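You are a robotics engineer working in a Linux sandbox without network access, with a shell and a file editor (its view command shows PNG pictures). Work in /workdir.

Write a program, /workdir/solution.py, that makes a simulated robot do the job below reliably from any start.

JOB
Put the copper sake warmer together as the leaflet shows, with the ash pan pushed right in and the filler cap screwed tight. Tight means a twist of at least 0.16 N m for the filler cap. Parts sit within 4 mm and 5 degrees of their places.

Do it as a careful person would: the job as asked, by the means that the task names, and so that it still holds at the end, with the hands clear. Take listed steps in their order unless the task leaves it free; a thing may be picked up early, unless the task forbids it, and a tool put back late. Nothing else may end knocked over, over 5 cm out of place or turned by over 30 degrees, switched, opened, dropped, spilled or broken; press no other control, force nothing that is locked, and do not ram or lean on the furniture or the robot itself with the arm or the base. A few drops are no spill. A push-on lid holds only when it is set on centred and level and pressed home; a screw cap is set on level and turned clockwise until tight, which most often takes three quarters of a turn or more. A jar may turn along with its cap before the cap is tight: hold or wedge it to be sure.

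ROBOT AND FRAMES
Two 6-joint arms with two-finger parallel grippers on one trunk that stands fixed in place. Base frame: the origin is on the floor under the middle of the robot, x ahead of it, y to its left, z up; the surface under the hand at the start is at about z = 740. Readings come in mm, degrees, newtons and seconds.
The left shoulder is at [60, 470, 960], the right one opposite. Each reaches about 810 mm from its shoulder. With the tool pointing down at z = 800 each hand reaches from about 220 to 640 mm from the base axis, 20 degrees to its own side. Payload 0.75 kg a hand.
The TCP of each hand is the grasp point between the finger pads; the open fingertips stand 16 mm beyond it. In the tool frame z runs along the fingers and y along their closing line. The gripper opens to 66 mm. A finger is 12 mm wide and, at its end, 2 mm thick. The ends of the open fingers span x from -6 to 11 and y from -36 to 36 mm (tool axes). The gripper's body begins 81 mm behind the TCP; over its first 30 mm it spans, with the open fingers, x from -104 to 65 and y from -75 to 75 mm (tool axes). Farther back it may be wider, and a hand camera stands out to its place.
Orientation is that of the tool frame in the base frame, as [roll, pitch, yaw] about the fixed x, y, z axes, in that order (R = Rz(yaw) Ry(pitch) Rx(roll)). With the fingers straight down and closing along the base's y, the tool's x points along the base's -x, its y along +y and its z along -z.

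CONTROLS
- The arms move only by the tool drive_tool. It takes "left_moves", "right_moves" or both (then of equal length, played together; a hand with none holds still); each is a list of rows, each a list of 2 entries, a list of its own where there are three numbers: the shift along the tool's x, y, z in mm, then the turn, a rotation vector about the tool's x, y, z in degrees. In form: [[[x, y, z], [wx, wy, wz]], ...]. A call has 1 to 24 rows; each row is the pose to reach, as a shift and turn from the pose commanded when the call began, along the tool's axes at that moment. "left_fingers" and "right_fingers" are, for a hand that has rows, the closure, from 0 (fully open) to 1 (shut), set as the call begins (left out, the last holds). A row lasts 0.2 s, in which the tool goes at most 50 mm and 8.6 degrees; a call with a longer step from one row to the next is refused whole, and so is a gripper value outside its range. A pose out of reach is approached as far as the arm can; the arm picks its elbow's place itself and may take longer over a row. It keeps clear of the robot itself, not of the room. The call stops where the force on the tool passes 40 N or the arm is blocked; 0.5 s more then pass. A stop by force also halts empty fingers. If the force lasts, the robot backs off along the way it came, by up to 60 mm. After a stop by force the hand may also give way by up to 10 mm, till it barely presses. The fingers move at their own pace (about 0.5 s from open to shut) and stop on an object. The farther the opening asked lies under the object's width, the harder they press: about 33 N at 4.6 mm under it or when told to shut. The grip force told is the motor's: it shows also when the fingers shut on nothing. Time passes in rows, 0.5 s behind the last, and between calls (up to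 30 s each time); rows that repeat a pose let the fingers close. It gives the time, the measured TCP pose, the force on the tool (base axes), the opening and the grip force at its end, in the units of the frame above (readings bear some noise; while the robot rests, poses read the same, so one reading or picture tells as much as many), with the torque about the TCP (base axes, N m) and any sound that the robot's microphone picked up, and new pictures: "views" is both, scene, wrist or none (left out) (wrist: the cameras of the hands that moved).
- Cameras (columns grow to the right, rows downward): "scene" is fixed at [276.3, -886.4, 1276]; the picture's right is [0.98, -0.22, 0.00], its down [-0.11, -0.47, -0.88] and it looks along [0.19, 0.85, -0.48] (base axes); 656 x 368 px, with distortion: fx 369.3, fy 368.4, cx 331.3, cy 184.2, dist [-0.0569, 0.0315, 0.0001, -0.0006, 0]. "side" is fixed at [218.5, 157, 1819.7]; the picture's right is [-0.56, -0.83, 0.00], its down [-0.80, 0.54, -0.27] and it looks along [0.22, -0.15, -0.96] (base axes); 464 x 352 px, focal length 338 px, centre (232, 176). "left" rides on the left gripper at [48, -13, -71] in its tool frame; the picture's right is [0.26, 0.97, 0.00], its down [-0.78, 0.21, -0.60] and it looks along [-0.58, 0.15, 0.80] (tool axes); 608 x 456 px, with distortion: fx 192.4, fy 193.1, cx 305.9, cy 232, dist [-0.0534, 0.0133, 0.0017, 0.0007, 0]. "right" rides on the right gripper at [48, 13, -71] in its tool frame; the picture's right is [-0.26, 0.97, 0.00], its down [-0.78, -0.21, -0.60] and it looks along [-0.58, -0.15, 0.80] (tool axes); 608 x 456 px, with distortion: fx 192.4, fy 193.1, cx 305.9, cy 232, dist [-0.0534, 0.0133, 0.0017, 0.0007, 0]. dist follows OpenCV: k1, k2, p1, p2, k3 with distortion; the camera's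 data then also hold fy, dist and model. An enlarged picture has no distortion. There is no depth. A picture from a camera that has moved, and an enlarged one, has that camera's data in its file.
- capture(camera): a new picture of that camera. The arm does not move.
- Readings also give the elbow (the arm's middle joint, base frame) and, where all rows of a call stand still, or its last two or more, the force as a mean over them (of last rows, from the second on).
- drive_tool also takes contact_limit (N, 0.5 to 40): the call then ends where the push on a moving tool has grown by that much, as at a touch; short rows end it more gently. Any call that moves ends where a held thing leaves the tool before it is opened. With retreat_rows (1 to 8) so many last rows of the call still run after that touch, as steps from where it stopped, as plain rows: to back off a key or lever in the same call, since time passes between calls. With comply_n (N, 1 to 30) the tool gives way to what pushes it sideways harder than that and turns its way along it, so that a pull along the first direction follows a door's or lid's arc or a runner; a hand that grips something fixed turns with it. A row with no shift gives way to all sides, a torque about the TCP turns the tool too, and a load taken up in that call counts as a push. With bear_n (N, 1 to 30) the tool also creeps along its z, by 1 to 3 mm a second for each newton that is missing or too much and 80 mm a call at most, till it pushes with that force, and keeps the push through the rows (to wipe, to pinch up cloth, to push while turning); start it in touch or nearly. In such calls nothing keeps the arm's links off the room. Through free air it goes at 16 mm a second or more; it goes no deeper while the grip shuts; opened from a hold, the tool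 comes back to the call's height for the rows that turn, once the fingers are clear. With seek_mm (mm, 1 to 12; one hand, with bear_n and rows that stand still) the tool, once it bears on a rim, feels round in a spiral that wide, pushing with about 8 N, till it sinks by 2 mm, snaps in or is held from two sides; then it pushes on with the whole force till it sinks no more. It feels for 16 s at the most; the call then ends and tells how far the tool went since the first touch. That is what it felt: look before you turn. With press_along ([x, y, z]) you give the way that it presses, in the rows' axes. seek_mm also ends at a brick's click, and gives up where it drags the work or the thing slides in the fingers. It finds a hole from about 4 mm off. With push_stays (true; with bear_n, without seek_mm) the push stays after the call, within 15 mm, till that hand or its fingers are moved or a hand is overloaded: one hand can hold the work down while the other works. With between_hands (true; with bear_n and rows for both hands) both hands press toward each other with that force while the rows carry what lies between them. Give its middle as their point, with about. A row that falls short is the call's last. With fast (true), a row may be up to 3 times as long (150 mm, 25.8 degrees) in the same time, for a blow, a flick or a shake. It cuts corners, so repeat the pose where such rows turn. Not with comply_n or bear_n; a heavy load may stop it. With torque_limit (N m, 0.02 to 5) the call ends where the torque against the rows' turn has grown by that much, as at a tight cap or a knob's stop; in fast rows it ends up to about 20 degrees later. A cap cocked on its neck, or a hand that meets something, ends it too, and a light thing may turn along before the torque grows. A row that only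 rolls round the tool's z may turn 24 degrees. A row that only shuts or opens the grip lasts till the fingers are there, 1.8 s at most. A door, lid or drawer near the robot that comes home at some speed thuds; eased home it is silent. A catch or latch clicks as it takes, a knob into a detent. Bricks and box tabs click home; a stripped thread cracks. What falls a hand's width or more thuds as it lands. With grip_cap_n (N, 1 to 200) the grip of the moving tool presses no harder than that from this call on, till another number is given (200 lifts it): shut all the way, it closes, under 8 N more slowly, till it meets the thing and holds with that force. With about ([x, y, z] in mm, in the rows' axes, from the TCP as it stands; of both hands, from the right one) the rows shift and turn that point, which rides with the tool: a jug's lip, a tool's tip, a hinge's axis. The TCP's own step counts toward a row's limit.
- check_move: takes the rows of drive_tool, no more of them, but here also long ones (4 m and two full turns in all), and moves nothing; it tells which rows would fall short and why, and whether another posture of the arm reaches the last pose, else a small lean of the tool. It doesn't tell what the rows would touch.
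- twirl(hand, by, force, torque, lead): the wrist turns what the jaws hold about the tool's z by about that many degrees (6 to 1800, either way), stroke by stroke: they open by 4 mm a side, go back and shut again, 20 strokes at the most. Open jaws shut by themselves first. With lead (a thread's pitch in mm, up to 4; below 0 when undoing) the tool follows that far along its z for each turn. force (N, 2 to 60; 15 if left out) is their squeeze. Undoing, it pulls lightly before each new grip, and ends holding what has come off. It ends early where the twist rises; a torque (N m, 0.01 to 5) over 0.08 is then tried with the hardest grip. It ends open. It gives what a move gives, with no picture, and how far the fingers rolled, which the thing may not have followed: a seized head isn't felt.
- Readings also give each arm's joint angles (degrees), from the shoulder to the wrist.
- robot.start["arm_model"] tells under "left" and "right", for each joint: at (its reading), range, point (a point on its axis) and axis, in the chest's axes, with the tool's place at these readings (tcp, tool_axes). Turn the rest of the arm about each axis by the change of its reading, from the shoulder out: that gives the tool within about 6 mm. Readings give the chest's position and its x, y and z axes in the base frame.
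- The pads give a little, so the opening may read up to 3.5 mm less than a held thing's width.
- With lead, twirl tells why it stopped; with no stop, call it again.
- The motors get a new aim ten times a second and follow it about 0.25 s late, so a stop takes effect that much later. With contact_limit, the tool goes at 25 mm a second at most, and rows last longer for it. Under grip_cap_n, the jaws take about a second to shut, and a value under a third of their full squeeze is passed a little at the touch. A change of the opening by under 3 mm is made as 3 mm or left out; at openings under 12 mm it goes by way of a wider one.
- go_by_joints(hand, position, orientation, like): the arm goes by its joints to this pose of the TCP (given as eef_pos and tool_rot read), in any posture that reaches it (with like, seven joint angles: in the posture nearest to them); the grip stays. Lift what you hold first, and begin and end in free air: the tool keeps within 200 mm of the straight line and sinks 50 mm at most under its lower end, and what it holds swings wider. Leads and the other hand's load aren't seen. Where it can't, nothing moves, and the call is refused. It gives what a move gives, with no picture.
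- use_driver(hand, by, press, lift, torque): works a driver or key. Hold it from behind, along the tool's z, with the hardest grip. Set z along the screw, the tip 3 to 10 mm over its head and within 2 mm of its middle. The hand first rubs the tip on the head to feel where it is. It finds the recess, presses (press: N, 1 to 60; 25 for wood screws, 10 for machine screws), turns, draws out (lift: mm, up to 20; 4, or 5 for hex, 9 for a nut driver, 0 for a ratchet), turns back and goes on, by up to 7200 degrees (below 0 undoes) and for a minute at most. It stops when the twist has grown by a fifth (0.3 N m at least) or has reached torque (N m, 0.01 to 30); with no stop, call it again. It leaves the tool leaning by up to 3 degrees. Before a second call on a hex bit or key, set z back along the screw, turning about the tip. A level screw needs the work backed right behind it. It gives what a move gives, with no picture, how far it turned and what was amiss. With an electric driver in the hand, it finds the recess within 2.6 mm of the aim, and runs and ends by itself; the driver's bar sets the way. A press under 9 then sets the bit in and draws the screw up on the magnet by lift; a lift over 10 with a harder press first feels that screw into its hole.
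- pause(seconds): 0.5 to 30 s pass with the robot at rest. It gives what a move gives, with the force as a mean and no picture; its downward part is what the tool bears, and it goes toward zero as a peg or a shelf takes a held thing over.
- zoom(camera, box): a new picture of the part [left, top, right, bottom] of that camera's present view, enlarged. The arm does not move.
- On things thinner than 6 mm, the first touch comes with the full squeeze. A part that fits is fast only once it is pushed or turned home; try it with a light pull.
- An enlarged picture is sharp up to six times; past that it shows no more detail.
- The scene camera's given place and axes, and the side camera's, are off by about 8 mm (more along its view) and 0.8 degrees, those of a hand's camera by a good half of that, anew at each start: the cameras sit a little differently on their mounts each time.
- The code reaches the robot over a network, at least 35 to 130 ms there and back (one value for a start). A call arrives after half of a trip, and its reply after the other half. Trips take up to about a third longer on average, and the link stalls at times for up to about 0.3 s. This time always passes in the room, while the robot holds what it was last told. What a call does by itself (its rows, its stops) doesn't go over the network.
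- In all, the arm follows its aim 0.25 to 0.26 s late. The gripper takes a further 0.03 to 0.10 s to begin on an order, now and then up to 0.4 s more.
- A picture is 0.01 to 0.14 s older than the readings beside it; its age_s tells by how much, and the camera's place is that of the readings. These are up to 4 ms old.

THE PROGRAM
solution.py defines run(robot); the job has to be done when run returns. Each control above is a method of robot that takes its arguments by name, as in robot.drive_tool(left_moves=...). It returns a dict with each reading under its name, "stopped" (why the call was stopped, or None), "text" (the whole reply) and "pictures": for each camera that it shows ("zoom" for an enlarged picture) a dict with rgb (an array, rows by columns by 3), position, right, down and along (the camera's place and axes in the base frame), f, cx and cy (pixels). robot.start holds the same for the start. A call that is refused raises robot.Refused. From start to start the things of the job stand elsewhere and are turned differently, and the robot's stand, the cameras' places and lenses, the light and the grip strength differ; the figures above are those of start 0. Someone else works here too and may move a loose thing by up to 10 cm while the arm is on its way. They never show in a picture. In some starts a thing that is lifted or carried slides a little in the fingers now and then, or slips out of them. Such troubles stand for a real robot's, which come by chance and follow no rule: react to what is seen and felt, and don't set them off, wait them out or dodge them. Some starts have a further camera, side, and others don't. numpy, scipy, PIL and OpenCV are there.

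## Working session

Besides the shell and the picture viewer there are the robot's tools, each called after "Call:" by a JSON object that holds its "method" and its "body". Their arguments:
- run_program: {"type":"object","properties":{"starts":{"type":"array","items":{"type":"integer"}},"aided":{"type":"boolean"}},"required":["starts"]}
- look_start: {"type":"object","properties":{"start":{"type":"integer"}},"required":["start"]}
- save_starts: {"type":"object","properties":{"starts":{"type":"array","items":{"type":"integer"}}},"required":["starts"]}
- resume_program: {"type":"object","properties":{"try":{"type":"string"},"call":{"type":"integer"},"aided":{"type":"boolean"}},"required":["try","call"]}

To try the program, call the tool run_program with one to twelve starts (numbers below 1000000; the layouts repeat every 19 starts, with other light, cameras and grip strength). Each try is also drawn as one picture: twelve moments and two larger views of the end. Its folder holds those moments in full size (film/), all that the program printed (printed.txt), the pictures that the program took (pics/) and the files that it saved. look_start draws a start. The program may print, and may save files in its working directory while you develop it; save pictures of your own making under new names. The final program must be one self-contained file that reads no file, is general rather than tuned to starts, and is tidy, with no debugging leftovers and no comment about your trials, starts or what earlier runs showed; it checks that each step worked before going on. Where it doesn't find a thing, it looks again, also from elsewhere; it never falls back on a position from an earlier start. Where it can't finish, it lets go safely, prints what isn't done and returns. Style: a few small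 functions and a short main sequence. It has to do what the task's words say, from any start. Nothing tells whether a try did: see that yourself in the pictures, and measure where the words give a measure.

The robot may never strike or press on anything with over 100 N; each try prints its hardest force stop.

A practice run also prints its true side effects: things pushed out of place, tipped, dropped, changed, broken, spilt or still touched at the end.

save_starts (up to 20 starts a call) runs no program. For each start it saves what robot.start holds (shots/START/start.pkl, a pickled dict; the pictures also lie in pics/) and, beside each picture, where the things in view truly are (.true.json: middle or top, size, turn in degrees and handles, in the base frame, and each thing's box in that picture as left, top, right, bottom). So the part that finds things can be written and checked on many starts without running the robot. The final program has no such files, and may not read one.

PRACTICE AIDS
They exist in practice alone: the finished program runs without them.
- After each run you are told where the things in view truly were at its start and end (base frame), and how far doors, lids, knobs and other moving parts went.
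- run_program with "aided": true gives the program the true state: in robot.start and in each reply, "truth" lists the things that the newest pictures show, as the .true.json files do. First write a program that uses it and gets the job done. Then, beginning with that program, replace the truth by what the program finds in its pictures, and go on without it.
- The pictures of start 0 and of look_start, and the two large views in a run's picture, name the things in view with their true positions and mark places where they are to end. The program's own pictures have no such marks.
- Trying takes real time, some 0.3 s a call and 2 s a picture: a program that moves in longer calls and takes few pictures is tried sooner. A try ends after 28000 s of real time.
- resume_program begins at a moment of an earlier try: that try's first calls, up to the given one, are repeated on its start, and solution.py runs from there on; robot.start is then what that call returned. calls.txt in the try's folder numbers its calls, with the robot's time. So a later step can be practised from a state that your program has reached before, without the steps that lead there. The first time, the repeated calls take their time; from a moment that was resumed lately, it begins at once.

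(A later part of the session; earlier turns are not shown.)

```bash
cd /workdir; cat src/c_vision.py src/d_belief.py
```

```text
# ---------------------------------------------------------------- pictures

class View:
    """An undistorted picture, with the arm's reading at that moment."""

    def __init__(self, picture, arm):
        self.rgb, self.f, self.centre = picture["rgb"], picture["f"], np.array([picture["cx"], picture["cy"]])
        self.size = np.array(self.rgb.shape[1::-1])
        self.tone = cv2.GaussianBlur(np.log(self.rgb.astype(np.float32) + 25), (0, 0), 0.8)
        self.arm, self.reading, self.fields = arm, arm.latest, {}
        self.T = arm.camera.world

    def pixels(self, points):
        return points[..., :2] / np.maximum(points[..., 2:], 1) * self.f + self.centre

    def contains(self, points):
        pixels = self.pixels(points)
        return (points[..., 2] > 15) & (pixels > 3).all(-1) & (pixels < self.size - 4).all(-1)

    def shows(self, points):
        """Whether points of the base frame lie in the picture, short of the fingers."""
        points = apply(inv(self.T), points)
        return self.contains(points) & (points[..., 1] < -0.1 * points[..., 2])

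    def field(self, blur):
        if blur not in self.fields:
            self.fields[blur] = edge_field(self.tone, blur)
        return self.fields[blur]

    def linearise(self, edges, T):
        """The pixels of edge points, the normals and weights there, and the pixels' change with a twist of T."""
        points = apply(T, edges[:, :3])
        slope = np.concatenate([np.tile(np.eye(2), (len(points), 1, 1)), -points[:, :2, None] / points[:, 2:, None]], 2)
        slope = slope * self.f / points[:, 2:, None] @ T[:3, :3]
        tangents = (slope @ edges[:, 3:, None])[..., 0]
        change = np.concatenate([slope, np.radians(np.cross(edges[:, None, :3], slope))], 2)
        return self.pixels(points), unit(tangents[:, ::-1] * [1, -1]), np.minimum(1, norm(tangents, axis=1) / 5), change


def sample(image, pixels):
    return cv2.remap(image, pixels.astype(np.float32), None, cv2.INTER_LINEAR, borderMode=cv2.BORDER_REPLICATE)


def doubled(normals):
    """Directions with their angle doubled, so that opposite ones count alike."""
    return np.stack([normals[..., 0] ** 2 - normals[..., 1] ** 2, 2 * normals[..., 0] * normals[..., 1]], -1)


def edge_field(tone, blur):
    smooth = cv2.GaussianBlur(tone, (0, 0), blur)
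    gradient = np.stack([cv2.Sobel(smooth, -1, 1, 0), cv2.Sobel(smooth, -1, 0, 1)], -1) / 8
    return doubled(gradient).sum(2) / ((gradient ** 2).sum((2, 3))[..., None] + 0.0015 / blur ** 1.5)


def visible(view, shape, T, screens):
    """The edge points of a shape at T, in the camera's frame, that none of the screens hides."""
    eye = inv(T)[:3, 3]
    edges = shape.outline(eye)
    edges = edges[view.contains(apply(T, edges[:, :3]))]
    edges = edges[~shape.hides(edges[:, :3], eye, -0.15)]
    for screen, back in screens:
        edges = edges[~screen.hides(apply(back @ T, edges[:, :3]), back[:3, 3], 1.5)]
    return edges


def guesses(view, edges, T, spread, count):
    """Twists of T, drawn from the covariance spread, at which the edges lie best on the picture's."""
    pixels, normals, weights, change = view.linearise(edges[::len(edges) // 150 + 1], T)
    scatter = np.linalg.cholesky(spread + 1e-9 * np.eye(6))
    change = change @ scatter
    blurred = np.sqrt((change ** 2).sum((1, 2)).mean())
    leaders = np.zeros((1, 6))
    for width in (1.2, 0.4, 0.15):
        drawn = np.vstack([leaders, np.resize(leaders, (1500, 6)) + RANDOM.normal(0, width, (1500, 6))])
        field = view.field(int(np.clip(blurred * width / 7, 1, 4)))
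        found = sample(field, pixels + (drawn @ change.reshape(-1, 6).T).reshape(len(drawn), -1, 2))
        merit = np.einsum("ijk,jk->i", found, doubled(normals) * weights[:, None]) / weights.sum() - 0.002 * (drawn ** 2).sum(1)
        leaders = drawn[np.argsort(-merit)[:300]]
        across = leaders @ np.einsum("ij,ijk->ki", normals, change)
        kept = [0]
        for k in range(len(leaders)):
            if len(kept) < 15 and abs(across[kept] - across[k]).mean(1).min() > 2:
                kept.append(k)
        leaders = leaders[kept]
    return leaders[:count] @ scatter.T


def edge_peaks(view, pixels, normals, reach):
    """Places and strengths of the picture's edges along each normal."""
    steps = np.arange(-reach - 2, reach + 3)[:, None] * normals[:, None] + pixels[:, None]
    aside = normals[:, None, ::-1] * [1, -1]
    left, right = (sum(sample(view.tone, steps + side * k * aside) for k in (0.7, 2.3)) / 2 for side in (-1, 1))
    slope = norm((left + right)[:, 2:] - (left + right)[:, :-2], axis=2) / 4
    slant = norm(left - right, axis=2)[:, 2:-2] / 3
    a, b, c = slope[:, :-2], slope[:, 1:-1], slope[:, 2:]
    peak = (b >= a) & (b > c)
    places = np.arange(-reach, reach + 1) + peak * 0.5 * (a - c) / np.minimum(a - 2 * b + c, -1e-9)
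    return places, peak * b ** 2 / (b ** 2 + 0.02 ** 2 + 5 * slant ** 2)


def fit(view, edges, T, prior, spread, scales):
    """Pulls the edges onto the picture's. Gives the pose, the share that matches, and the information won."""
    stiffness = inv(spread + 1e-9 * np.eye(6))
    fine = max(0.7, 0.25 * view.f / np.median(apply(T, edges[:, :3])[:, 2]))
    for scale in np.array(scales) * fine:
        pixels, normals, weights, change = view.linearise(edges, T)
        places, strengths = edge_peaks(view, pixels, normals, int(2.5 * scale) + 2)
        J, d, pull = np.einsum("ij,ijk->ik", normals, change), np.zeros(6), stiffness @ gap(T, prior)
        for _ in range(4):
            miss = places - (J @ d)[:, None]
            near = strengths * np.exp(-0.5 * (miss / scale) ** 2)
            weighted = J.T * weights / (near.sum(1) + 0.25) / (3 * scale ** 2)
            information = weighted * near.sum(1) @ J
            d = solve(stiffness + information, pull + weighted @ (near * places).sum(1))
        T = T @ nudge(d)
    matched = (strengths * np.exp(-0.5 * (miss / (1.4 * fine)) ** 2)).max(1)
    facing = weights[:, None] * (1.1 + doubled(normals) @ unit(np.array([[1, 0], [1, 1], [0, 1], [-1, 1]])).T)
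    facing = np.c_[facing, 2.2 * weights[:, None] - facing]
    return T, (np.average(matched, weights=weights) + (matched @ facing / facing.sum(0)).min()) / 2, information


def best_fit(view, shape, prior, spread, screens, least=25):
    """The best of several fits round the prior, or None if too few of the shape's edge points are in view."""
    edges = visible(view, shape, prior, screens)
    if len(edges) < least:
        return None
    scales = np.minimum((3, 2, 1.3, 1), 1 + np.sqrt(np.trace(spread[:3, :3])) / 2)
    fits = [fit(view, edges, prior @ nudge(d), prior, spread, scales) for d in guesses(view, edges, prior, spread, 4)]
    stiffness = inv(spread + 1e-9 * np.eye(6))
    T = max(fits, key=lambda f: f[1] - 0.002 * gap(prior, f[0]) @ stiffness @ gap(prior, f[0]))[0]
    edges = visible(view, shape, T, screens)
    return fit(view, edges, T, prior, spread, (1.3, 1, 1)) if len(edges) >= least else None


def top_view(views, height, corner, size, blur):
    """The views' edges laid onto a level plane, in cells of 2 mm."""
    x, y = np.meshgrid(*(corner[k] + 2.0 * np.arange(size[k]) for k in (0, 1)))
    grid = np.stack([x, y, 0 * x + height], -1)
    total, count = 0, 0
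    for view in views:
        points = apply(inv(view.T), grid)
        weight = view.shows(grid) * np.minimum(1, view.f / 0.7 / np.maximum(points[..., 2], 1)) ** 2
        total = total + weight[..., None] * edge_field(sample(view.tone, view.pixels(points)), blur)
        count = count + weight[..., None]
    return (total / (count + 0.5)).astype(np.float32)


def spots(views, part, corner, size, blur=1):
    """Poses on the table where the part's top edges show in the views, the best first."""
    field = top_view(views, TABLE + part.foot + part.level, corner, size, blur)
    edges = part.shape.edges[abs(part.shape.edges[:, 2] - part.level) < 3.5]
    half = int(norm(edges[:, :2], axis=1).max() / 2) + 2
    yaws = np.arange(0, part.period, 120 * blur / half) if part.period else [0]
    merit, turn = np.full(field.shape[:2], -1.0), np.zeros(field.shape[:2])
    for yaw in yaws:
        R = pose(turn=UP * yaw)[:2, :2]
        columns, rows = (edges[:, :2] @ R.T / 2 + half).round().astype(int).T
        kernel = np.zeros((2 * half + 1, 2 * half + 1, 2), np.float32)
        np.add.at(kernel, (rows, columns), -doubled(unit(edges[:, 3:])[:, :2] @ R.T) / len(edges))
        score = sum(cv2.filter2D(field[..., k], -1, kernel[..., k], borderType=cv2.BORDER_CONSTANT) for k in (0, 1))
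        turn[score > merit] = yaw
        merit = np.maximum(merit, score)
    rows, columns = np.nonzero(merit == cv2.dilate(merit, np.ones((9, 9))))
    order = np.argsort(-merit[rows, columns])[:25]
    return [(merit[r, c], pose((corner[0] + 2 * c, corner[1] + 2 * r, TABLE + part.foot), UP * turn[r, c]))
            for r, c in zip(rows[order], columns[order])]


# ---------------------------------------------------------------- what is where

class Belief:
    """A Kalman filter over the errors of all its members."""

    def __init__(self):
        self.P, self.members = np.zeros((0, 0)), []

    def join(self, member, doubt):
        member.span = slice(len(self.P), len(self.P) + len(doubt))
        self.members.append(member)
        self.P = np.pad(self.P, (0, len(doubt)))
        self.forget(member.span, doubt)

    def forget(self, span, doubt, keep=0.0):
        self.P[span] *= keep
        self.P[:, span] *= keep
        self.P[span, span] += (1 - keep ** 2) * np.diag(np.square(doubt, dtype=float))

    def learn(self, G, d, information, flaws):
        """Takes in a fit that moved a pose by the twist d. G: how the pose depends on the errors.

        flaws is the covariance of what even a sharp picture may be off by.
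        """
        spread = G @ self.P @ G.T + 1e-9 * np.eye(6)
        gain = self.P @ G.T @ inv(np.eye(6) + information @ (spread + flaws))
        correction = gain @ (inv(spread) + information) @ d
        self.P = self.P - gain @ information @ G @ self.P
        self.P = (self.P + self.P.T) / 2
        for member in self.members:
            member.correct(correction[member.span])


class Thing:
    """A rigid thing with a pose in the frame of what carries it, or in the base frame."""

    def __init__(self, belief, shape, carrier=None, T=pose(), doubt=(0,) * 6):
        self.belief, self.shape, self.carrier, self.T = belief, shape, carrier, T
        belief.join(self, doubt)

    @property
    def world(self):
        return self.T if self.carrier is None else self.carrier.world @ self.T

    def influence(self):
        """How the thing moves in the base frame with each error of the filter."""
        G = np.zeros((6, len(self.belief.P))) if self.carrier is None else self.carrier.influence()
        G[:, self.span] += adjoint(self.world)
        return G

    def correct(self, d):
        self.T = self.T @ nudge(d)

    def put(self, world, doubt, carrier=None):
        self.carrier, self.T = carrier, world if carrier is None else inv(carrier.world) @ world
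        self.belief.forget(self.span, doubt)


class Part(Thing):
    """level: height of the top edges; period: the turn after which it looks the same, 0 if round."""

    def __init__(self, belief, name, shape, level, holds, period=0, foot=0):
        super().__init__(belief, shape)
        self.name, self.level, self.holds, self.period, self.foot = name, level, holds, period, foot
        self.turns = [pose(turn=UP * yaw) for yaw in range(0, 360, period or 15)]
        self.radius, self.height = norm(shape.corners[:, :2], axis=1).max(), shape.corners[:, 2].max()
        self.found = False

    @property
    def corners(self):
        return apply(self.world, self.shape.corners)

    def loosen(self, doubt):
        """Allows for a small move: on the table a slide, elsewhere also a lean."""
        free = 0.02 if self.carrier is None else 1
        spread = doubt * np.array([1, 1, free, free, free, bool(self.period) * min(1, 60 / self.radius)])
        self.belief.P[self.span, self.span] += np.diag(spread ** 2)

    def stand(self, world, doubt):
        """Says that the part stands on the table at about this pose."""
        upright = pose((*world[:2, 3], TABLE + self.foot), UP * heading(world[:, 0]))
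        loose = 2 if self.foot else 0.1
        self.put(upright, (doubt, doubt, 2 * loose, loose, loose, min(doubt, 6) if self.period else 0.01))
```

```bash
cd /workdir; cat src/e_arm.py
```

```text
# ---------------------------------------------------------------- arms

def tool_pose(point, yaw, tilt):
    """The fingers at point, leaning by tilt toward the heading yaw, the camera behind them."""
    return pose(point, UP * yaw) @ pose(turn=(0, 180 - tilt, 0))


def camera_pose(picture):
    T = pose(picture["position"])
    T[:3, :3] = Rotation.from_matrix(np.c_[picture["right"], picture["down"], picture["along"]]).as_matrix()
    return T


class Arm:
    """An arm whose readings are off by errors of its joints, their sag, its stand, and a passing rest."""
    STEADY = (1.5, 1.5, 1.5, 3, 2.5, 3) + (0.1, 0.1, 0.3, 0.3) + (5, 5, 5, 1, 1, 0.01)
    PASSING = (0.7, 0.7, 0.7, 0.15, 0.15, 0.15)
    MOUNT = (3, 3, 6, 0.6, 0.6, 0.6)
    FRICTION = np.array([0.12, 0.3, 0.45, 0.12, 0.15, 0.12])
    GIVE = np.degrees(np.degrees(0.001 / np.array([43, 265, 227, 78, 37, 10])))
    GAIN, TRUST = 20, 1.5

    def __init__(self, robot, belief, name):
        self.robot, self.belief, self.name = robot, belief, name
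        model, picture = robot.start["arm_model"][name], robot.start["pictures"][name]
        joints = np.array(model["point"] + [model["tcp"]])[[1, 3, 5, 7]]
        self.shoulder = joints[0] + robot.start["chest position"]
        self.upper, self.fore, self.hand = norm(np.diff(joints, axis=0), axis=1)
        self.errors, self.reading = np.zeros(22), None
        belief.join(self, self.STEADY + self.PASSING)
        self.note(robot.start)
        self.command, self.mount = self.reading, inv(self.reading) @ camera_pose(picture)
        self.lens = picture["f"], np.array([picture["cx"], picture["cy"]])
        self.picture_size, self.drawn = np.array(picture["rgb"].shape[1::-1]), self.opening
        self.camera = Thing(belief, None, self, self.mount, self.MOUNT)
        self.fingers = Thing(belief, finger_shape(self.opening), self, pose(), (1, 1, 1.5, 0.3, 0.3, 0.3))

    def note(self, reply):
        reading = pose(reply[self.name + "_eef_pos"])
        reading[:3, :3] = Rotation.from_euler("xyz", reply[self.name + "_tool_rot"], degrees=True).as_matrix()
        self.latest = reading, -np.sign(self.shoulder[1]) * reply[self.name + "_joint angles"][4]
        self.recall(*self.latest)
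        self.opening = reply[self.name + "_width"]

    def recall(self, reading, roll):
        """Takes a tool pose and a forearm roll as the present ones; the passing errors fade with the way gone."""
        way = 0 if self.reading is None else norm(twist(self.reading, reading) * [1, 1, 1, 3, 3, 3])
        keep = np.exp(-way / 120)
        self.belief.forget(slice(self.span.stop - 6, self.span.stop), self.PASSING, keep)
        self.errors[-6:] *= keep
        self.reading, self.roll = reading, roll

    def limbs(self, T):
        """The elbow, which is up, the wrist, and the axis across the arm."""
        wrist = T[:3, 3] - self.hand * T[:3, 2]
        reach, out = norm(wrist - self.shoulder), unit(wrist - self.shoulder)
        across = unit(np.cross(UP, out))
        ahead = (self.upper ** 2 - self.fore ** 2 + reach ** 2) / 2 / reach
        rise = np.sqrt(max(self.upper ** 2 - ahead ** 2, 400))
        return self.shoulder + ahead * out + rise * np.cross(out, across), wrist, across

    def bend(self, T):
        """The sine of the wrist's least bend on the way down to T."""
        elbow, wrist, across = self.limbs(T)
        axis = np.cross(unit(wrist - elbow), T[:3, 2])
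        return norm(axis - min(0, axis @ across) * across)

    def jacobian(self, T):
        """The tool's twist for one degree of each joint."""
        elbow, wrist, across = self.limbs(T)
        forearm = unit(wrist - elbow)
        hinge, now = np.cross(forearm, T[:3, 2]), pose(turn=forearm * self.roll)[:3, :3] @ across
        axes = np.array([UP, across, across, forearm, unit(hinge * np.sign(hinge @ now) + 0.05 * now), T[:3, 2]])
        points = np.array([self.shoulder, self.shoulder, elbow, wrist, wrist, wrist])
        return np.vstack([np.radians(np.cross(axes, T[:3, 3] - points)).T, axes.T])

    def error_model(self, reading):
        J = self.jacobian(reading)
        return np.c_[J, (J * J[2])[:, 1:5], adjoint(pose(self.shoulder - reading[:3, 3])), np.eye(6)]

    @property
    def world(self):
        return twisted(self.reading, self.error_model(self.reading) @ self.errors)

    def influence(self):
        G = np.zeros((6, len(self.belief.P)))
        G[:, self.span] = adjoint(pose(self.world[:3, 3])) @ self.error_model(self.reading)
        return G

    def correct(self, d):
        self.errors += d

    def as_read(self, T):
        """What the arm will read when it truly stands at T."""
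        guess = twisted(T, -self.error_model(T) @ self.errors)
        return twisted(T, -self.error_model(guess) @ self.errors)

    def slack(self, T):
        """How much farther the arm could stretch from the pose T."""
        wrist = T[:3, 3] - self.hand * T[:3, 2] - self.shoulder
        return min(self.upper + self.fore - 6 - norm(wrist), norm(wrist[:2]) - 170)

    def within_reach(self, T):
        """The pose, drawn toward the shoulder as far as need be."""
        inward = pose(2 * unit((self.shoulder - T[:3, 3]) * [1, 1, 0]))
        while self.slack(T) < 0 and norm((T[:3, 3] - self.shoulder)[:2]) > 400:
            T = inward @ T
        return T

    def call(self, control, **arguments):
        reply = getattr(self.robot, control)(**arguments)
        for arm in self.belief.members:
            if isinstance(arm, Arm):
                arm.note(reply)
        if abs(self.opening - self.drawn) > 0.3:
            self.fingers.shape, self.drawn = finger_shape(self.opening), self.opening
        return reply

    def send(self, poses, **options):
        rows = []
        for before, T in zip([self.command] + poses, poses):
            way = twist(before, T)
            steps = int(max(norm(way[:3]) / 48, norm(way[3:]) / 8.3)) + 1
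            rows += [gap(self.command, twisted(before, way * (k + 1) / steps)) for k in range(steps)]
        self.command = poses[-1]
        return self.call("drive_tool", **{self.name + "_moves": np.reshape(rows, (-1, 2, 3)).tolist()}, **options)

    def move(self, goal, speed=130, force=None, **options):
        """Goes straight to a true pose. Each joint's aim leads it by its friction, and by the force to exert."""
        start, way = self.reading, twist(self.reading, self.as_read(goal))
        length = max(norm(way[:3]), 5.5 * norm(way[3:]))
        if length > 3.5 * speed:
            self.move(twisted(self.world, twist(self.world, goal) / 2), speed, force, **options)
            return self.move(goal, speed, force, **options)
        share = np.linspace(0, 1, int(length / speed * 5 + 3))
        path = [twisted(start, way * s) for s in share - 0.5 * np.sin(2 * np.pi * share) / (2 * np.pi)]
        lead, aims, turned = solve(self.jacobian(start), twist(start, self.command)), [], 0
        for before, T in zip(path, path[1:]):
            J = self.jacobian(T)
            step, friction = solve(J, twist(before, T)), self.FRICTION + [0, 0.056 * abs(J[2, 1]), 0, 0, 0, 0]
            lead, turned = np.clip(lead + self.GAIN * step, -friction, friction), turned + step
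            aims.append(twisted(T, J @ (lead if force is None else lead + self.GIVE * (force @ J[:3]))))
        reply = self.send(aims + aims[-1:], **options)
        if reply["stopped"]:
            self.command = self.reading
        elif force is None:
            J = self.jacobian(self.reading)
            seen = np.clip(solve(J, twist(self.reading, self.command)), -friction, friction)
            trust = np.minimum(1, abs(turned) / self.TRUST)
            self.command = twisted(self.reading, J @ (seen + trust * (lead - seen)))
        return reply

    def travel(self, goal, height):
        """Goes to a pose by way of the given height."""
        for T in (self.world, goal):
            if T[2, 3] < height - 15:
                self.move(self.within_reach(raised(T, height - T[2, 3])))
        self.move(self.within_reach(goal))

    def grip(self, opening):
        self.send([self.command] * 4, **{self.name + "_fingers": float(np.clip(1 - opening / 66, 0, 1))})

    def view(self, points=None):
        """A picture enlarged onto some points of the base frame, or of all that lies before the fingers."""
        f, centre = self.lens
        middle, width = centre - [0, 0.42 * f], 2.1 * f
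        if points is not None:
            seen = apply(inv(self.camera.world), points)
            pixels = np.clip(seen[:, :2] / np.maximum(seen[:, 2:], 20) * f + centre, 0, 2 * centre)
            middle = (pixels.min(0) + pixels.max(0)) / 2
            width = np.clip((np.ptp(pixels, axis=0) * [1, 4 / 3]).max() + 30, 100, 1.9 * centre[0])
        half = width * np.array([0.5, 0.375])
        middle = np.clip(middle, half, np.maximum(half, self.picture_size - half))
        box = [int(edge) for edge in np.r_[middle - half, middle + half]]
        picture = self.robot.zoom(camera=self.name, box=box)["pictures"]["zoom"]
        self.latest = camera_pose(picture) @ inv(self.mount), self.roll
        self.recall(*self.latest)
        return View(picture, self)
```

```bash
cd /workdir; cat src/f_cell.py
```

```text
# ---------------------------------------------------------------- looking

Hold = namedtuple("Hold", "point heading width opening least_tilt", defaults=[0])
SAFE = 980
STATIONS = ((430, 40, 1050, -10, 35), (370, 40, 1000, -35, 0), (520, 140, 1020, 15, 20),
            (400, 240, 1020, -45, 25), (550, 330, 1000, -10, 20), (370, 330, 1000, 10, 5))


class Missing(Setback):
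    def __init__(self, part):
        super().__init__(f"the {part.name} is not where it was")
        self.part = part


class Scene:
    def __init__(self, robot):
        self.robot, self.belief, self.parts = robot, Belief(), []
        self.arms = self.left, self.right = [Arm(robot, self.belief, name) for name in ("left", "right")]
        walls = [Hold((-113, 6, 113), 90, 26, 46), Hold((121, -15, 110), 90, 8.6, 30)]
        walls += [Hold((x, -66, 110), way, 8, 30) for x, way in ((2, 180), (40, 180), (20, 0), (60, 0))]
        self.body = self.add("body", body_shape(), TOP, walls, 360)
        self.cover = self.add("bath cover", cover_shape(), 10, [Hold((-15, -28.8, 21), 180, 13.4, 34)], 360)
        self.pan = self.add("ash pan", pan_shape(), 26, [Hold((0, -38, 13), 90, 16, 34)], 360)
        frame = [Hold((0, y, 60), 90, 54, 66) for y in (0, -30)]
        legs = [Hold((-22, 50.1 * side, 31), -way * side, 5.5, 24, 50) for side in (-1, 1) for way in (-15, 15, 45, 75)]
        self.grill = self.add("grill", grill_shape(), 64, frame + legs, 180)
        self.pot = self.add("fire pot", pot_shape(), 76, [Hold((0, 0, 70), 0, 56, 66)])
        self.beakers = [self.add("beaker", beaker_shape(), 116, [Hold((0, 0, 103), 0, 48, 62)]) for _ in range(2)]
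        self.lids = [self.add("beaker lid", lid_shape(), 12, [Hold((0, 0, 23), 0, 14, 34)]) for _ in range(2)]
        self.briquette = self.add("briquette", briquette_shape(), 46, [Hold((0, 0, 42), 0, 44, 60)])
        self.thermometer = self.add("thermometer", thermometer_shape(), 83, [Hold((0, 0, 80), 0, 36, 50)], foot=3.5)
        self.cap = self.add("filler cap", cap_shape(), 18, [Hold((-2.2, 0, 11), 0, 32, 50)])
        self.left_parts = self.pan, self.pot, self.briquette, self.grill, self.thermometer

    def add(self, *description, **more):
        self.parts.append(Part(self.belief, *description, **more))
        return self.parts[-1]

    def known(self):
        return [part for part in self.parts if part.found]

    def screens(self, arm, but):
        camera, things = arm.camera.world, self.known() + [self.left.fingers, self.right.fingers]
        return [(thing.shape, inv(thing.world) @ camera) for thing in things if thing is not but]

    def compare(self, view, thing, least=25):
        """Fits a thing in a view. Gives the share of its edges that match, and what there is to learn."""
        camera = view.arm.camera
        G = inv(adjoint(thing.world)) @ (thing.influence() - camera.influence())
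        prior = inv(camera.world) @ thing.world
        found = best_fit(view, thing.shape, prior, G @ self.belief.P @ G.T, self.screens(view.arm, thing), least)
        if found is None:
            return None, None
        depth = 0.004 * np.r_[inv(prior)[:3, 3], 0, 0, 0]
        return found[1], (G, gap(prior, found[0]), found[2], np.outer(depth, depth) + 0.05 ** 2 * np.eye(6))

    def match(self, view, thing, enough=0.4):
        """Corrects the belief by a thing in a view, if it is there."""
        share, lesson = self.compare(view, thing)
        if share is None or share < enough:
            return False
        self.belief.learn(*lesson)
        view.T = view.arm.camera.world
        return True

    def replay(self, views):
        """Goes through earlier views, each with its arm as it was read then."""
        for view in views:
            view.arm.recall(*view.reading)
            view.T = view.arm.camera.world
            yield view
        for arm in self.arms:
            arm.recall(*arm.latest)

    def support(self, part, T, views, doubt):
        """How well the nearest views bear out that the part stands at about T."""
        part.stand(T, doubt)
        middle = T[:3, 3] + UP * part.level
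        views = sorted((view for view in views if view.shows(middle)), key=lambda view: norm(view.T[:3, 3] - middle))
        shares = [self.compare(view, part)[0] for view in self.replay(views[:4])]
        shares = [share for share in shares if share is not None]
        return (sum(shares) + 0.1) / (len(shares) + 0.3)

    def vacant(self, T):
        return all(outside(other.corners, T[:2, 3]) > 12 for other in self.known() if other.carrier is None)

    def discover(self, part, views):
        """Searches the views for a part on the table."""
        part.found, blur = False, 2 if part is self.body else 1
        places = [spot for spot in spots(views, part, (200, -640), (320, 640), blur) if self.vacant(spot[1])]
        support, T = best((merit / 2 + self.support(part, T, views, 6 * blur), T) for merit, T in places[:6])
        if support > 0.55:
            part.found = True
            part.stand(T, 6 * blur)
            for view in self.replay(views):
                self.match(view, part)
        return part.found

    def tour(self, arm, stations):
        """Pictures from several stations, each matched with the things that are known."""
        views, side = [], np.sign(arm.shoulder[1])
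        for x, y, z, yaw, tilt in stations:
            arm.travel(tool_pose((x, y * side, z), yaw * side, tilt), SAFE)
            views.append(arm.view())
            for thing in [arm.fingers] + self.known():
                self.match(views[-1], thing, 0.55)
        return views

    def survey(self):
        """Finds the body, learns the arms' errors from it, and finds the other parts."""
        views = []
        for arm in self.arms:
            self.clear_for(arm)
            for station in STATIONS:
                views += self.tour(arm, [station])
                if not self.body.found:
                    self.discover(self.body, views[-1:])
        for view in self.replay(views):
            self.match(view, self.body, 0.55)
        for part in self.parts:
            if not (part.found or self.discover(part, views)):
                self.search(part)

    def search(self, part):
        """Looks for a part round its last place, then all over the table."""
        part.found, views, last = False, [], part.world[:3, 3]
        for arm in sorted(self.arms, key=lambda arm: norm(arm.shoulder - last)):
            self.clear_for(arm)
            x, y = np.clip(last[0], 400, 650), np.clip(last[1] * np.sign(arm.shoulder[1]), -50, 500)
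            near = [(x - 50, y + dy, 1000, yaw, tilt) for dy, yaw, tilt in ((10, -10, 10), (70, -30, 0), (-30, 15, 5))]
            for stations in (near, [(x - 20, y + 40, z, yaw + 10, tilt + 5) for x, y, z, yaw, tilt in STATIONS]):
                views += self.tour(arm, stations)
                if self.discover(part, views):
                    return
        raise Setback(f"the {part.name} is not to be found")

    def clear_for(self, worker):
        """Takes every arm but the worker out of the way."""
        for arm in self.arms:
            rest = tool_pose((300, arm.shoulder[1], 1050), 0, 0)
            if arm is not worker and norm(twist(arm.world, rest)[:3]) > 80:
                arm.travel(rest, SAFE)

    def recognise(self, view, thing, doubt, enough, needed):
        """Matches a thing that may have moved a little or, if much of it shows and fits clearly better, a lot."""
        before, trials = self.belief.P, []
        for widen, least, handicap in ((doubt, 14, 0), (4, 65, 0.06), (12, 65, 0.1)):
            self.belief.P = before.copy()
            thing.loosen(widen)
            share, lesson = self.compare(view, thing, least)
            if share is not None:
                trials.append((share - handicap, (self.belief.P, lesson)))
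                if share > 0.6:
                    break
        share, choice = best(trials)
        self.belief.P = choice[0] if share >= enough else before
        if share >= enough:
            self.belief.learn(*choice[1])
        elif needed or len(trials) > 1:
            raise Missing(thing)

    def look(self, arm, things, points, doubt=1.0, enough=0.4):
        """Corrects the belief by a close picture of some things; the first has to show, the others may be hidden."""
        view = arm.view(points)
        self.match(view, arm.fingers)
        for thing in things:
            self.recognise(view, thing, doubt, enough, thing is things[0])
```

```bash
cd /workdir; cat src/g_hands.py src/h_body.py
```

```text
# ---------------------------------------------------------------- handling

PINCH = np.array([2.2, 0, 11])
TILTS, STEEP_TILTS = range(0, 50, 5), range(0, 70, 5)
STAND = (170, 840)  # x and z of the front edge of the robot's stand


def grasp_pose(hold, tilt):
    return tool_pose(hold.point, hold.heading, tilt) @ pose(-PINCH)


def comfort(scene, arm, T, opening, part, hover):
    """How well the hand can stand at T, and hover off it; minus infinity out of reach or against something."""
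    back = T @ pose(-35 * UP)
    slack = min(arm.slack(T), arm.slack(back), arm.slack(pose(hover) @ T)) - 8
    askew = abs(wrap(heading(T[:3, 1]) - 90 - heading(T[:3, 3] - arm.shoulder)))
    if slack < 0 or askew > 135:
        return -np.inf
    points = np.vstack([apply(place, hand_points(opening)) for place in (T, back)])
    robot = [np.maximum(*(points[:, ::2] - STAND).T), norm((points - arm.shoulder)[:, :2], axis=1) - 140]
    others = [other.shape.distance(apply(inv(other.world), points)) for other in scene.known() if other is not part]
    room = np.min([points[:, 2] - TABLE] + robot + others, 0)
    tilt = np.degrees(np.arccos(-T[2, 2].clip(-1, 1)))
    strain = np.exp(-room.clip(0) / 5).sum() + 3 * np.exp(-slack / 20) + askew / 60 + abs(tilt - 15) / 30
    return -strain - 3 * np.exp(-arm.bend(T) / 0.15) if room.min() > 0 else -np.inf


def choose_grasp(scene, arm, part, goals, hover, tilts):
    """The grasp that suits both where the part stands and one of the goals."""
    def options():
        for hold, G in [(hold, grasp_pose(hold, tilt)) for hold in part.holds for tilt in tilts if tilt >= hold.least_tilt]:
            here, grasp = best((comfort(scene, arm, part.world @ turn @ G, hold.opening, part, 45 * UP), turn @ G)
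                               for turn in part.turns)
            yield here + max(comfort(scene, arm, goal @ G, hold.opening, part, hover) for goal in goals), (hold, grasp)
    return best(options())


def astray(thing, T, way=UP):
    """How far the corners of a thing lie from their places at T, mainly across the way."""
    miss = apply(T, thing.shape.corners[:16]) - apply(thing.world, thing.shape.corners[:16])
    return norm(miss - 0.7 * np.outer(miss @ way, way), axis=1).max()


def bring(thing, T, within=np.inf, way=UP, tries=4, speed=60):
    """Moves what an arm carries to T, and corrects till the readings agree."""
    for _ in range(tries):
        if thing.carrier.move(T @ inv(thing.T), speed)["stopped"] or astray(thing, T, way) < within:
            return


def take(scene, arm, part, hold, grasp):
    """Closes the fingers on a part, looking at it on the way there."""
    scene.clear_for(arm)
    arm.grip(hold.opening)
    above = (TOP if part is scene.body else part.height) - hold.point[2]
    before = grasp @ pose(-UP * min(36, (above + 13) / -grasp[2, 2]))
    arm.travel(raised(part.world @ before, 40), SAFE)
    scene.look(arm, [part], np.vstack([part.corners, around(arm.world[:3, 3], 30)]), 2, 0.5)
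    for _ in range(3):
        bring(arm.fingers, part.world @ before)
        scene.look(arm, [part], around(apply(part.world @ grasp, PINCH), 45), 0.3, 0.45)
        if astray(arm.fingers, part.world @ before, arm.world[:3, 2]) < 3:
            break
    bring(arm.fingers, part.world @ grasp, 1.5, tries=3, speed=40)
    arm.grip(0)
    if not -4.2 < arm.opening - hold.width < 4:
        raise Setback(f"the fingers missed the {part.name}")


def let_go(arm, opening):
    arm.move(arm.world)
    arm.grip(opening)
    arm.move(arm.within_reach(raised(arm.world @ pose(-35 * UP), 10)), 60)


def pick_up(scene, arm, part, goals, hover, tilts):
    ease, (part.hold, grasp) = choose_grasp(scene, arm, part, goals, hover, tilts)
    if ease == -np.inf:
        raise Setback(f"the {part.name} is out of reach")
    take(scene, arm, part, part.hold, grasp)
    part.put(part.world, (1.5, 1.5, 1.5, 2, 2, 0.01), arm)
    arm.move(arm.within_reach(raised(arm.world, 60)), 60)
    scene.look(arm, [part], part.corners)


def carry(scene, part, goals, hover):
    """Brings a held part to hover off the goal that suits its arm best, and gives that goal."""
    arm = part.carrier
    _, goal = best((comfort(scene, arm, goal @ inv(part.T), part.hold.opening, part, hover), goal) for goal in goals)
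    tallest = max(other.corners[:, 2].max() for other in scene.known() if other is not part)
    arm.travel(pose(hover) @ goal @ inv(part.T), tallest + part.hold.point[2] + 30)
    return goal


def free_spots(scene, part, lane):
    """Places outside the lane within easy reach of the arm that is to fit the part, each with its turns."""
    shoulder = (scene.left if part in scene.left_parts else scene.right).shoulder
    others = [lane] + [other.corners for other in scene.known() if other is not part]
    free = [(x, y, TABLE) for x in range(280, 600, 20) for y in range(-560, 561, 20)
            if 340 < np.hypot(x - shoulder[0], y - shoulder[1]) < 520
            and min(outside(points, (x, y)) for points in others) > part.radius + 30]
    for spot in sorted(free, key=lambda spot: norm(spot - part.world[:3, 3]))[:40:4]:
        yield [pose(spot, UP * yaw) @ turn for yaw in ((-125, -95, -65) if part.period else [0]) for turn in part.turns]


def put_down(scene, part, goals):
    arm, goal = part.carrier, carry(scene, part, goals, 25 * UP)
    scene.look(arm, [part], part.corners)
    bring(part, goal, speed=40)
    part.stand(part.world, 2)
    let_go(arm, part.hold.opening)
    scene.look(arm, [part], around(goal[:3, 3], part.radius + 20))


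def set_aside(scene, part, lane):
    for goals in free_spots(scene, part, lane):
        ease, arm = best((choose_grasp(scene, arm, part, goals, 25 * UP, STEEP_TILTS)[0], arm) for arm in scene.arms)
        if ease > -np.inf:
            pick_up(scene, arm, part, goals, 25 * UP, STEEP_TILTS)
            return put_down(scene, part, goals)
    raise Setback(f"there is no room for the {part.name}")


def pan_lane(T):
    """The body at T with the room that the ash pan needs before it."""
    return apply(T, [(-125, 70, 0), (180, 70, 0), (180, -70, 0), (-35, -230, 0), (-125, -230, 0)])


def fetch(scene, arm, part, host, place, hover, tilts=TILTS):
    """Brings a part to hover off its place in the host, by way of a nearer spot if no grasp suits both ends."""
    goals = [host.world @ place @ turn for turn in part.turns]
    if choose_grasp(scene, arm, part, goals, hover, tilts)[0] == -np.inf:
        set_aside(scene, part, pan_lane(scene.body.world))
    pick_up(scene, arm, part, goals, hover, tilts)
    return inv(host.world) @ carry(scene, part, [host.world @ place @ turn for turn in part.turns], hover)


# ---------------------------------------------------------------- drawing the body within reach

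def workplace(T):
    """The nearest pose of the body at which both arms reach all its openings."""
    return pose((np.clip(T[0, 3], 465, 480), np.clip(T[1, 3], 0, 25), TABLE), UP * np.clip(heading(T[:, 0]), -103, -93))


def remoteness(T):
    ends = [(-125, 0, 0), (125, 0, 0)]
    return norm(apply(T, ends) - apply(workplace(T), ends), axis=1).mean()


def slid(T, point, shift):
    """Where the body comes to when one of its points is pulled straight by shift."""
    for _ in range(5):
        lever = T[:3, :3] @ point * [1, 1, 0]
        turn = np.degrees(np.cross(lever, shift / 5) / (135 ** 2 + lever @ lever))
        T = pose(T[:3, 3] + lever + shift / 5, turn) @ pose(-T[:3, 3] - lever) @ T
    return T


def pulls(scene):
    """Ways to take the body by a wall and pull it, each with its merit."""
    body = scene.body
    for arm, hold, share, aside in itertools.product(scene.arms, body.holds, (1.1, 1, 0.7, 0.4), (-30, 0, 30)):
        shift = share * (apply(workplace(body.world), hold.point) - apply(body.world, hold.point)) + [0, aside, 0]
        end = slid(body.world, hold.point, shift)
        ease, grasp = best((sum(comfort(scene, arm, T @ G, hold.opening, body, 35 * UP) for T in (body.world, end)), G)
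                           for G in (grasp_pose(hold, tilt) for tilt in TILTS))
        yield 3 * ease - remoteness(end), (arm, hold, grasp, shift)


def pull(scene, arm, hold, grasp, shift):
    """Pulls the body by a wall, with a lift that keeps it from tipping."""
    body = scene.body
    take(scene, arm, body, hold, grasp)
    start = body.world
    for share in (0.5, 1):
        end = slid(start, hold.point, shift * share)
        arm.move(end @ grasp, 50, force=6.5 * unit(shift) + 7 * UP)
    body.stand(pose(arm.world[:3, 3] - (end @ grasp)[:3, 3]) @ end, 10)
    let_go(arm, hold.opening)
    arm.travel(tool_pose(apply(body.world, (0, -70, 280)), -30 * np.sign(arm.shoulder[1]), 15), SAFE)
    scene.look(arm, [body], body.corners, enough=0.55)


def draw_near(scene, within):
    """Clears the table before the body and pulls the body there, as its openings lie beyond the arms' reach."""
    body = scene.body
    for _ in range(5):
        merit, choice = best(pulls(scene)) if remoteness(body.world) > within else (-np.inf, None)
        if merit == -np.inf:
            return
        _, hold, _, shift = choice
        way = [apply(slid(body.world, hold.point, shift * share), body.shape.corners) for share in (0, 0.5, 1)]
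        lane = np.vstack(way + [pan_lane(workplace(body.world))])
        for part in scene.parts[1:]:
            if part.carrier is None and min(outside(lane, corner) for corner in part.corners) < 12:
                set_aside(scene, part, lane)
        pull(scene, *choice)
```

```bash
cd /workdir; cat src/i_job.py; cat dev/sol.sh dev/hooks.py dev/build.py dev/ed.py dev/tc.sh
```

```text
# ---------------------------------------------------------------- the leaflet's steps

def nose(part, way):
    """The part's foremost corners along the way; of a round part, their middle."""
    ahead = part.shape.corners @ way
    corners = part.shape.corners[ahead > ahead.max() - 1.5]
    return corners if part.period else corners.mean(0, keepdims=True)


def shortfall(part, host, goal, way):
    """How far the nose of a part lies beside its goal in the host, and how far short of it."""
    miss = apply(goal, nose(part, way)) - apply(inv(host.world) @ part.world, nose(part, way))
    return norm(miss - np.outer(miss @ way, way), axis=1).max(), (miss @ way).mean()


def line_up(scene, part, host, mouth, way, eyes, within):
    """Steps a held part up to the pose mouth of its host, looking before each step."""
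    for step in range(10):
        for eye in eyes:
            scene.look(eye, [part, host], apply(host.world @ mouth, part.shape.corners), 0.15)
        beside, short = shortfall(part, host, mouth, way)
        if beside < within + 0.06 * step and short < 5:
            return
        bring(part, host.world @ pose(-max(2.5, short * 0.4) * way) @ mouth, speed=30)


def push(part, goal, force, speed=20):
    part.carrier.move(goal @ inv(part.T), speed, force)


def enter(scene, part, host, mouth, way, eyes, within, lead=(0, 0, 0), force=2.5):
    """Gets the nose of a held part into its opening from beside it by lead, and tries again if it meets the rim."""
    for attempt in range(8):
        aside = lead + np.cross(way, RANDOM.normal(0, 0.25 * min(attempt, 3), 3))
        line_up(scene, part, host, pose(aside) @ mouth, way, eyes, within)
        push(part, host.world @ pose(4 * way) @ mouth, host.world[:3, :3] @ (force * way), 8)
        if shortfall(part, host, mouth, way)[1] < -3.5:
            return
        bring(part, host.world @ pose(aside - 5 * way) @ mouth, speed=30)
        part.loosen(1)
        host.loosen(0.5)
    raise Setback(f"the {part.name} does not go in")


def leave(scene, part, host, place):
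    """Lets go of a part and sees that it sits at its place."""
    arm = part.carrier
    part.put(host.world @ place, (1, 1, 4, 1, 1, 0.01), host)
    let_go(arm, part.hold.opening)
    scene.look(arm, [part], np.vstack([around(point, 15) for point in part.corners]))
    miss = gap(place, part.T)
    scene.debug = miss
    if norm(miss[:3]) > 30 or norm(miss[3:]) > 40:
        raise Setback(f"the {part.name} does not sit in its place")


def seat(scene, arm, part, host, place, depth, aside=(0, 0, 0), tilts=TILTS):
    """Lowers a part by depth into its place in the host. A part that hides its host is first held aside."""
    place = fetch(scene, arm, part, host, place, host.world[:3, :3] @ (aside + (depth + 25) * UP), tilts)
    scene.look(arm, [part, host], np.vstack([part.corners, host.corners]))
    enter(scene, part, host, raised(place, depth), -UP, [arm], 0.6)
    push(part, host.world @ raised(place, -2), -UP, 30)
    leave(scene, part, host, place)


def shove(scene, pan, body, place, way, eye):
    """Pushes the pan home in steps, harder while it does not advance. The hand keeps its lean."""
    held, force, expected = inv(pan.T), 3, np.inf
    while force < 12:
        scene.look(eye, [pan, body], np.vstack([pan.corners, apply(body.world, [(80, -70, 50), (-125, -70, TOP)])]), 0.5)
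        left = shortfall(pan, body, place, way)[1]
        if left < 1:
            return
        force = force + 2 if left > expected else max(4, force - 1)
        step = min(left + 4, 9 if left > 70 else 16)
        expected = left - 0.4 * min(step, left)
        pan.carrier.move(body.world @ pose((step - left) * way) @ place @ held, 20, body.world[:3, :3] @ (force * way))


def slide_in(scene):
    """Pushes the ash pan into its slot, under the eye of the other hand."""
    pan, body, arm, eye = scene.pan, scene.body, scene.left, scene.right
    place, way = pose((FIRE_HOLE, -47.4, 13)), np.array([0.0, 1, 0])
    fetch(scene, arm, pan, body, place, body.world[:3, :3] @ (-125 * way + 60 * UP), (30, 35, 40))
    eye.grip(66)
    eye.travel(tool_pose(apply(body.world, (35, -130, 120)), heading(body.world[:, 0]) + 160, 30), SAFE)
    scene.look(eye, [body], apply(body.world, around((FIRE_HOLE, -70, 40), 70)))
    bring(pan, body.world @ pose(-115 * way + UP) @ place)
    enter(scene, pan, body, pose(-100 * way) @ place, way, [eye, arm], 1.3, UP, 5)
    shove(scene, pan, body, place, way, eye)
    leave(scene, pan, body, place)


def screw_on(scene):
    cap, body, arm = scene.cap, scene.body, scene.right
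    place = fetch(scene, arm, cap, body, pose((NECK, 0, 127)), 36 * UP, [0])
    line_up(scene, cap, body, raised(place, 11), -UP, [arm], 0.6)
    arm.move(body.world @ raised(place, 3) @ inv(cap.T), 20, force=-3 * UP)
    reply = arm.call("twirl", hand=arm.name, by=720, force=15, torque=0.24, lead=2)
    scene.debug = reply["text"]
    arm.command = arm.reading
    leave(scene, cap, body, place)


def recover(scene, setback):
    """Frees the hands, and finds again what has gone missing."""
    lost = [setback.part] if isinstance(setback, Missing) else []
    for arm in scene.arms:
        for part in [part for part in scene.parts if part.carrier is arm]:
            if part not in lost and abs(arm.opening - part.hold.width) < 5:
                put_down(scene, part, next(free_spots(scene, part, pan_lane(scene.body.world))))
            else:
                part.stand(part.world, 20)
                lost = [part]
        if arm.world[2, 3] < SAFE - 20:
            let_go(arm, min(66, arm.opening + 16))
    for part in lost:
        scene.search(part)


def steps(scene):
    left, right, body, cover = scene.left, scene.right, scene.body, scene.cover
    yield "the body", lambda: draw_near(scene, 12)
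    yield "the ash pan", lambda: slide_in(scene)
    yield "the fire pot", lambda: seat(scene, left, scene.pot, body, pose((FIRE_HOLE, 0, 66)), 60)
    yield "the briquette", lambda: seat(scene, left, scene.briquette, scene.pot, pose(46 * UP), 30)
    yield "the grill", lambda: seat(scene, left, scene.grill, body, pose((FIRE_HOLE, 0, 110)), 16)
    yield "the bath cover", lambda: seat(scene, right, cover, body, pose((BATH, 0, 119)), 7, (20, 40, 10))
    for beaker, x in zip(scene.beakers, (-33, 33)):
        yield "a beaker", lambda: seat(scene, right, beaker, cover, pose((x, 23.9, -75.5)), 85.5)
    for lid, beaker in zip(scene.lids, scene.beakers):
        yield "a beaker lid", lambda: seat(scene, right, lid, beaker, pose(109 * UP), 7)
    yield "the thermometer", lambda: seat(scene, left, scene.thermometer, cover, pose((36, -37, -59.7)), 69.7, tilts=STEEP_TILTS)
    yield "the filler cap", lambda: screw_on(scene)


#!/bin/bash
# sol.sh CKRUN FIRST LAST TRIES  |  sol.sh - LAST TRIES
if [ "$1" = "-" ]; then C="go(robot,last=$2,tries=$3)"; else D=$(ls -d /workdir/runs/$1*|head -1); C="go(robot,'$D/ck_$2.pkl',$2,$3,$4)"; grep -h "CHECKPOINT $2\$" $D/trace.txt; fi
printf "import sys; sys.path.insert(0,'/workdir/dev')\nfrom hooks import *\ndef run(robot): $C\n" > /workdir/solution.py
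"""Logging, overlays and checkpoints for practice runs."""
from dbg import *
import rec,os,traceback,copy,sys
LOG=open('trace.txt','w'); CASES=open('cases.pkl','wb'); ST={'S':None,'R':None,'view':None,'drawn':[],'base':0}
def say(*a):
    print('#%d'%(ST['R'].n+ST['base']),*a,file=LOG,flush=True)
def flush():
    v=ST['view']
    if v is not None and ST['drawn']:
        os.makedirs('ov',exist_ok=True)
        im=(255*(v.rgb[:,:,::-1]/255.)**.6).astype(np.uint8)
        for px,col in ST['drawn']:
            for u in px: cv2.circle(im,tuple((u*16).round().astype(int)),40 if col==(255,0,255) else 9,col,-1,cv2.LINE_AA,4)
        cv2.imwrite('ov/%03d.jpg'%v.n,im,[1,92])
    ST['view']=None; ST['drawn']=[]
_view=Arm.view
def view(s,points=None):
    flush(); v=_view(s,points); v.n=ST['R'].n+ST['base']; ST['view']=v
    o=[a for a in ST['S'].arms if a is not s][0]; P=apply(inv(v.T)@o.world,hand_points(o.opening)); P=P[v.contains(P)]
    if len(P): ST['drawn'].append((v.pixels(P),(255,0,255)))
    return v
Arm.view=view
_match=Scene.match; _compare=Scene.compare
def compare(s,v,t,*a):
    r=_compare(s,v,t,*a); ST['last']=r; ST.setdefault('all',[]).append(r[0]); return r
def record(s,v,t,before,sh,ok,note=''):
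    if v is ST['view'] and sh is not None:
        key=lambda x:getattr(x,'name',None) or v.arm.opening
        others=[x for x in s.known()+[v.arm.fingers] if x is not t]
        pickle.dump(dict(n=v.n-ST['base'],name=key(t),prior=before,T=inv(v.arm.camera.world)@t.world,ok=ok,share=sh,cam=v.arm.camera.world,carrier=getattr(t.carrier,'name',None),screens=[(key(x),inv(x.world)@v.arm.camera.world) for x in others]),CASES); CASES.flush()
        T=inv(v.arm.camera.world)@t.world; E=visible(v,t.shape,T,s.screens(v.arm,t))
        ST['drawn'].append((v.pixels(apply(T,E[:,:3])),(0,255,0) if ok else (0,0,255)))
        if not ST.get('quiet') and (t is not v.arm.fingers or sh<.5): say('  see',v.arm.name[0],getattr(t,'name','fingers'),note or '%.2f'%sh,'n%d'%len(E),gap(before,T).round(1) if ok else 'NO')
def match(s,v,t,*a,**k):
    before=inv(v.arm.camera.world)@t.world; ok=_match(s,v,t,*a,**k); record(s,v,t,before,ST['last'][0],ok); return ok
_rec=Scene.recognise
def recognise(s,v,t,*a,**k):
    before=inv(v.arm.camera.world)@t.world; ST['all']=[]; ok=False
    try: r=_rec(s,v,t,*a,**k); ok=True; return r
    finally:
        sh=[x for x in ST['all'] if x is not None]
        if sh: record(s,v,t,before,max(sh),ok,'/'.join('%.2f'%x for x in sh))
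        else: say('  see',v.arm.name[0],t.name,'hidden')
Scene.match=match; Scene.compare=compare; Scene.recognise=recognise
_tour=Scene.tour
def tour(s,*a):
    ST['quiet']=True; r=_tour(s,*a); ST['quiet']=False; return r
Scene.tour=tour
_move=Arm.move
def move(s,goal,*a,**k):
    n=ST['R'].n; w=s.world; r=_move(s,goal,*a,**k)
    if not ST.get('quiet'): say('  mv',s.name[0],twist(w,goal)[:3].round(0),'miss',twist(goal,s.world).round(1),'F',np.round(r[s.name+'_wrist_force']),'w%.1f'%s.opening,r['stopped'] or '',k.get('force','') if k.get('force') is not None else '')
    return r
Arm.move=move
_grip=Arm.grip
def grip(s,o,*a,**k):
    _grip(s,o,*a,**k); say('  grip',o,'->',s.opening)
Arm.grip=grip
def traced(name):
    f=getattr(M,name)
    def g(*a,**k):
        say(name,*[x.name for x in a if hasattr(x,'name')],*['tilt%.0f hd%.0f'%(np.degrees(np.arccos(-x[2,2])),heading(x[:3,1])-90) for x in a if name=='take' and isinstance(x,np.ndarray)]); return f(*a,**k)
    setattr(M,name,g)
for n in ('take','set_aside','carry','leave','line_up','seat','draw_near','recover','slide_in','screw_on'):
    if hasattr(M,n): traced(n)
_short=M.shortfall
def shortfall(*a):
    r=_short(*a); say('  off %.1f short %.1f'%r); return r
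M.shortfall=shortfall
def save(S,tag):
    R=S.robot; S.robot=None
    for a in S.arms: a.robot=None
    pickle.dump((S,R.n+ST['base']),open('ck_%s.pkl'%tag,'wb')); S.robot=R
    for a in S.arms: a.robot=R
    say('CHECKPOINT',tag)
def begin(robot,ck=None):
    R=ST['R']=rec.Recorder(robot)
    if ck is None: S=Scene(R)
    else:
        S,ST['base']=pickle.load(open(ck,'rb')); S.robot=R
        for a in S.arms: a.robot=R
        F=Scene(rec_fake())
        for a in S.arms:
            a.fingers.shape=finger_shape(a.drawn)
            if a.name+'_eef_pos' in robot.start: a.note(robot.start)
            if not hasattr(a,'mount'):
                st=next(rec.entries(os.path.dirname(ck)+'/log.pkl'))[2]; a.mount=Arm(Fake(st),Belief(),a.name).mount
        for p,q in zip(S.parts,F.parts):
            for k,v in vars(q).items():
                if k not in('belief','carrier','T','span','found') and not isinstance(v,(Thing,Arm)): setattr(p,k,v)
    ST['S']=S; return S
def rec_fake(): return Fake(pickle.load(open('/workdir/shots/0/start.pkl','rb')))
class guard:
    def __enter__(s): return s
    def __exit__(s,t,e,tb):
        flush()
        if t: say(''.join(traceback.format_exception(t,e,tb)[-4:])); print('FAILED',repr(e)[:200])
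        return True

def go(robot,ck=None,first=0,last=99,tries=2):
    S=begin(robot,ck)
    with guard():
        if ck is None: S.survey(); save(S,'0')
        for k,(name,step) in enumerate(M.steps(S)):
            if not first<=k<=last: continue
            for t in range(tries):
                try: step(); break
                except Setback as e:
                    say('SETBACK',e); print('setback',k,e)
                    if t==tries-1: raise
                    M.recover(S,e)
            say('DONE',name,getattr(S,'debug','')); S.debug=''; save(S,str(k+1))
        S.clear_for(None)
import glob
def text(): return ''.join(open(f).read() for f in sorted(glob.glob('/workdir/src/[a-z]_*.py'))).rstrip()+'\n'
def load():
    open('/workdir/dev/main.py','w').write(text())
    import importlib,sys
    sys.path.insert(0,'/workdir/dev'); importlib.invalidate_caches()
    return importlib.import_module('main')
def sub(f,a,b):
    f='/workdir/'+f; s=open(f).read(); assert s.count(a)==1,(f,a,s.count(a)); open(f,'w').write(s.replace(a,b))
def redef(f,name,new):
    """replace a top-level def"""
    import re
    f='/workdir/'+f; s=open(f).read(); m=re.search(r'^def %s\(.*?(?=^\n\n(?:def |class |# -|[A-Z_]+ =)|\Z)'%name,s,re.S|re.M); assert m,name
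    tail='\n\n' if m.end()==len(s) else ''
    open(f,'w').write(s[:m.start()]+new.strip('\n')+'\n'+tail+s[m.end():])
#!/bin/bash
# compact trace
/workdir/dev/tr.sh $1 $2 $3 ${4:-125} | sed 's/ w[0-9.]* *$//; s/ see [lr] / /' | awk '{j=($2=="off"); printf "%s%s", (j?" | ":"\n"), (j? $3" "$5 : $0)}'; echo
```

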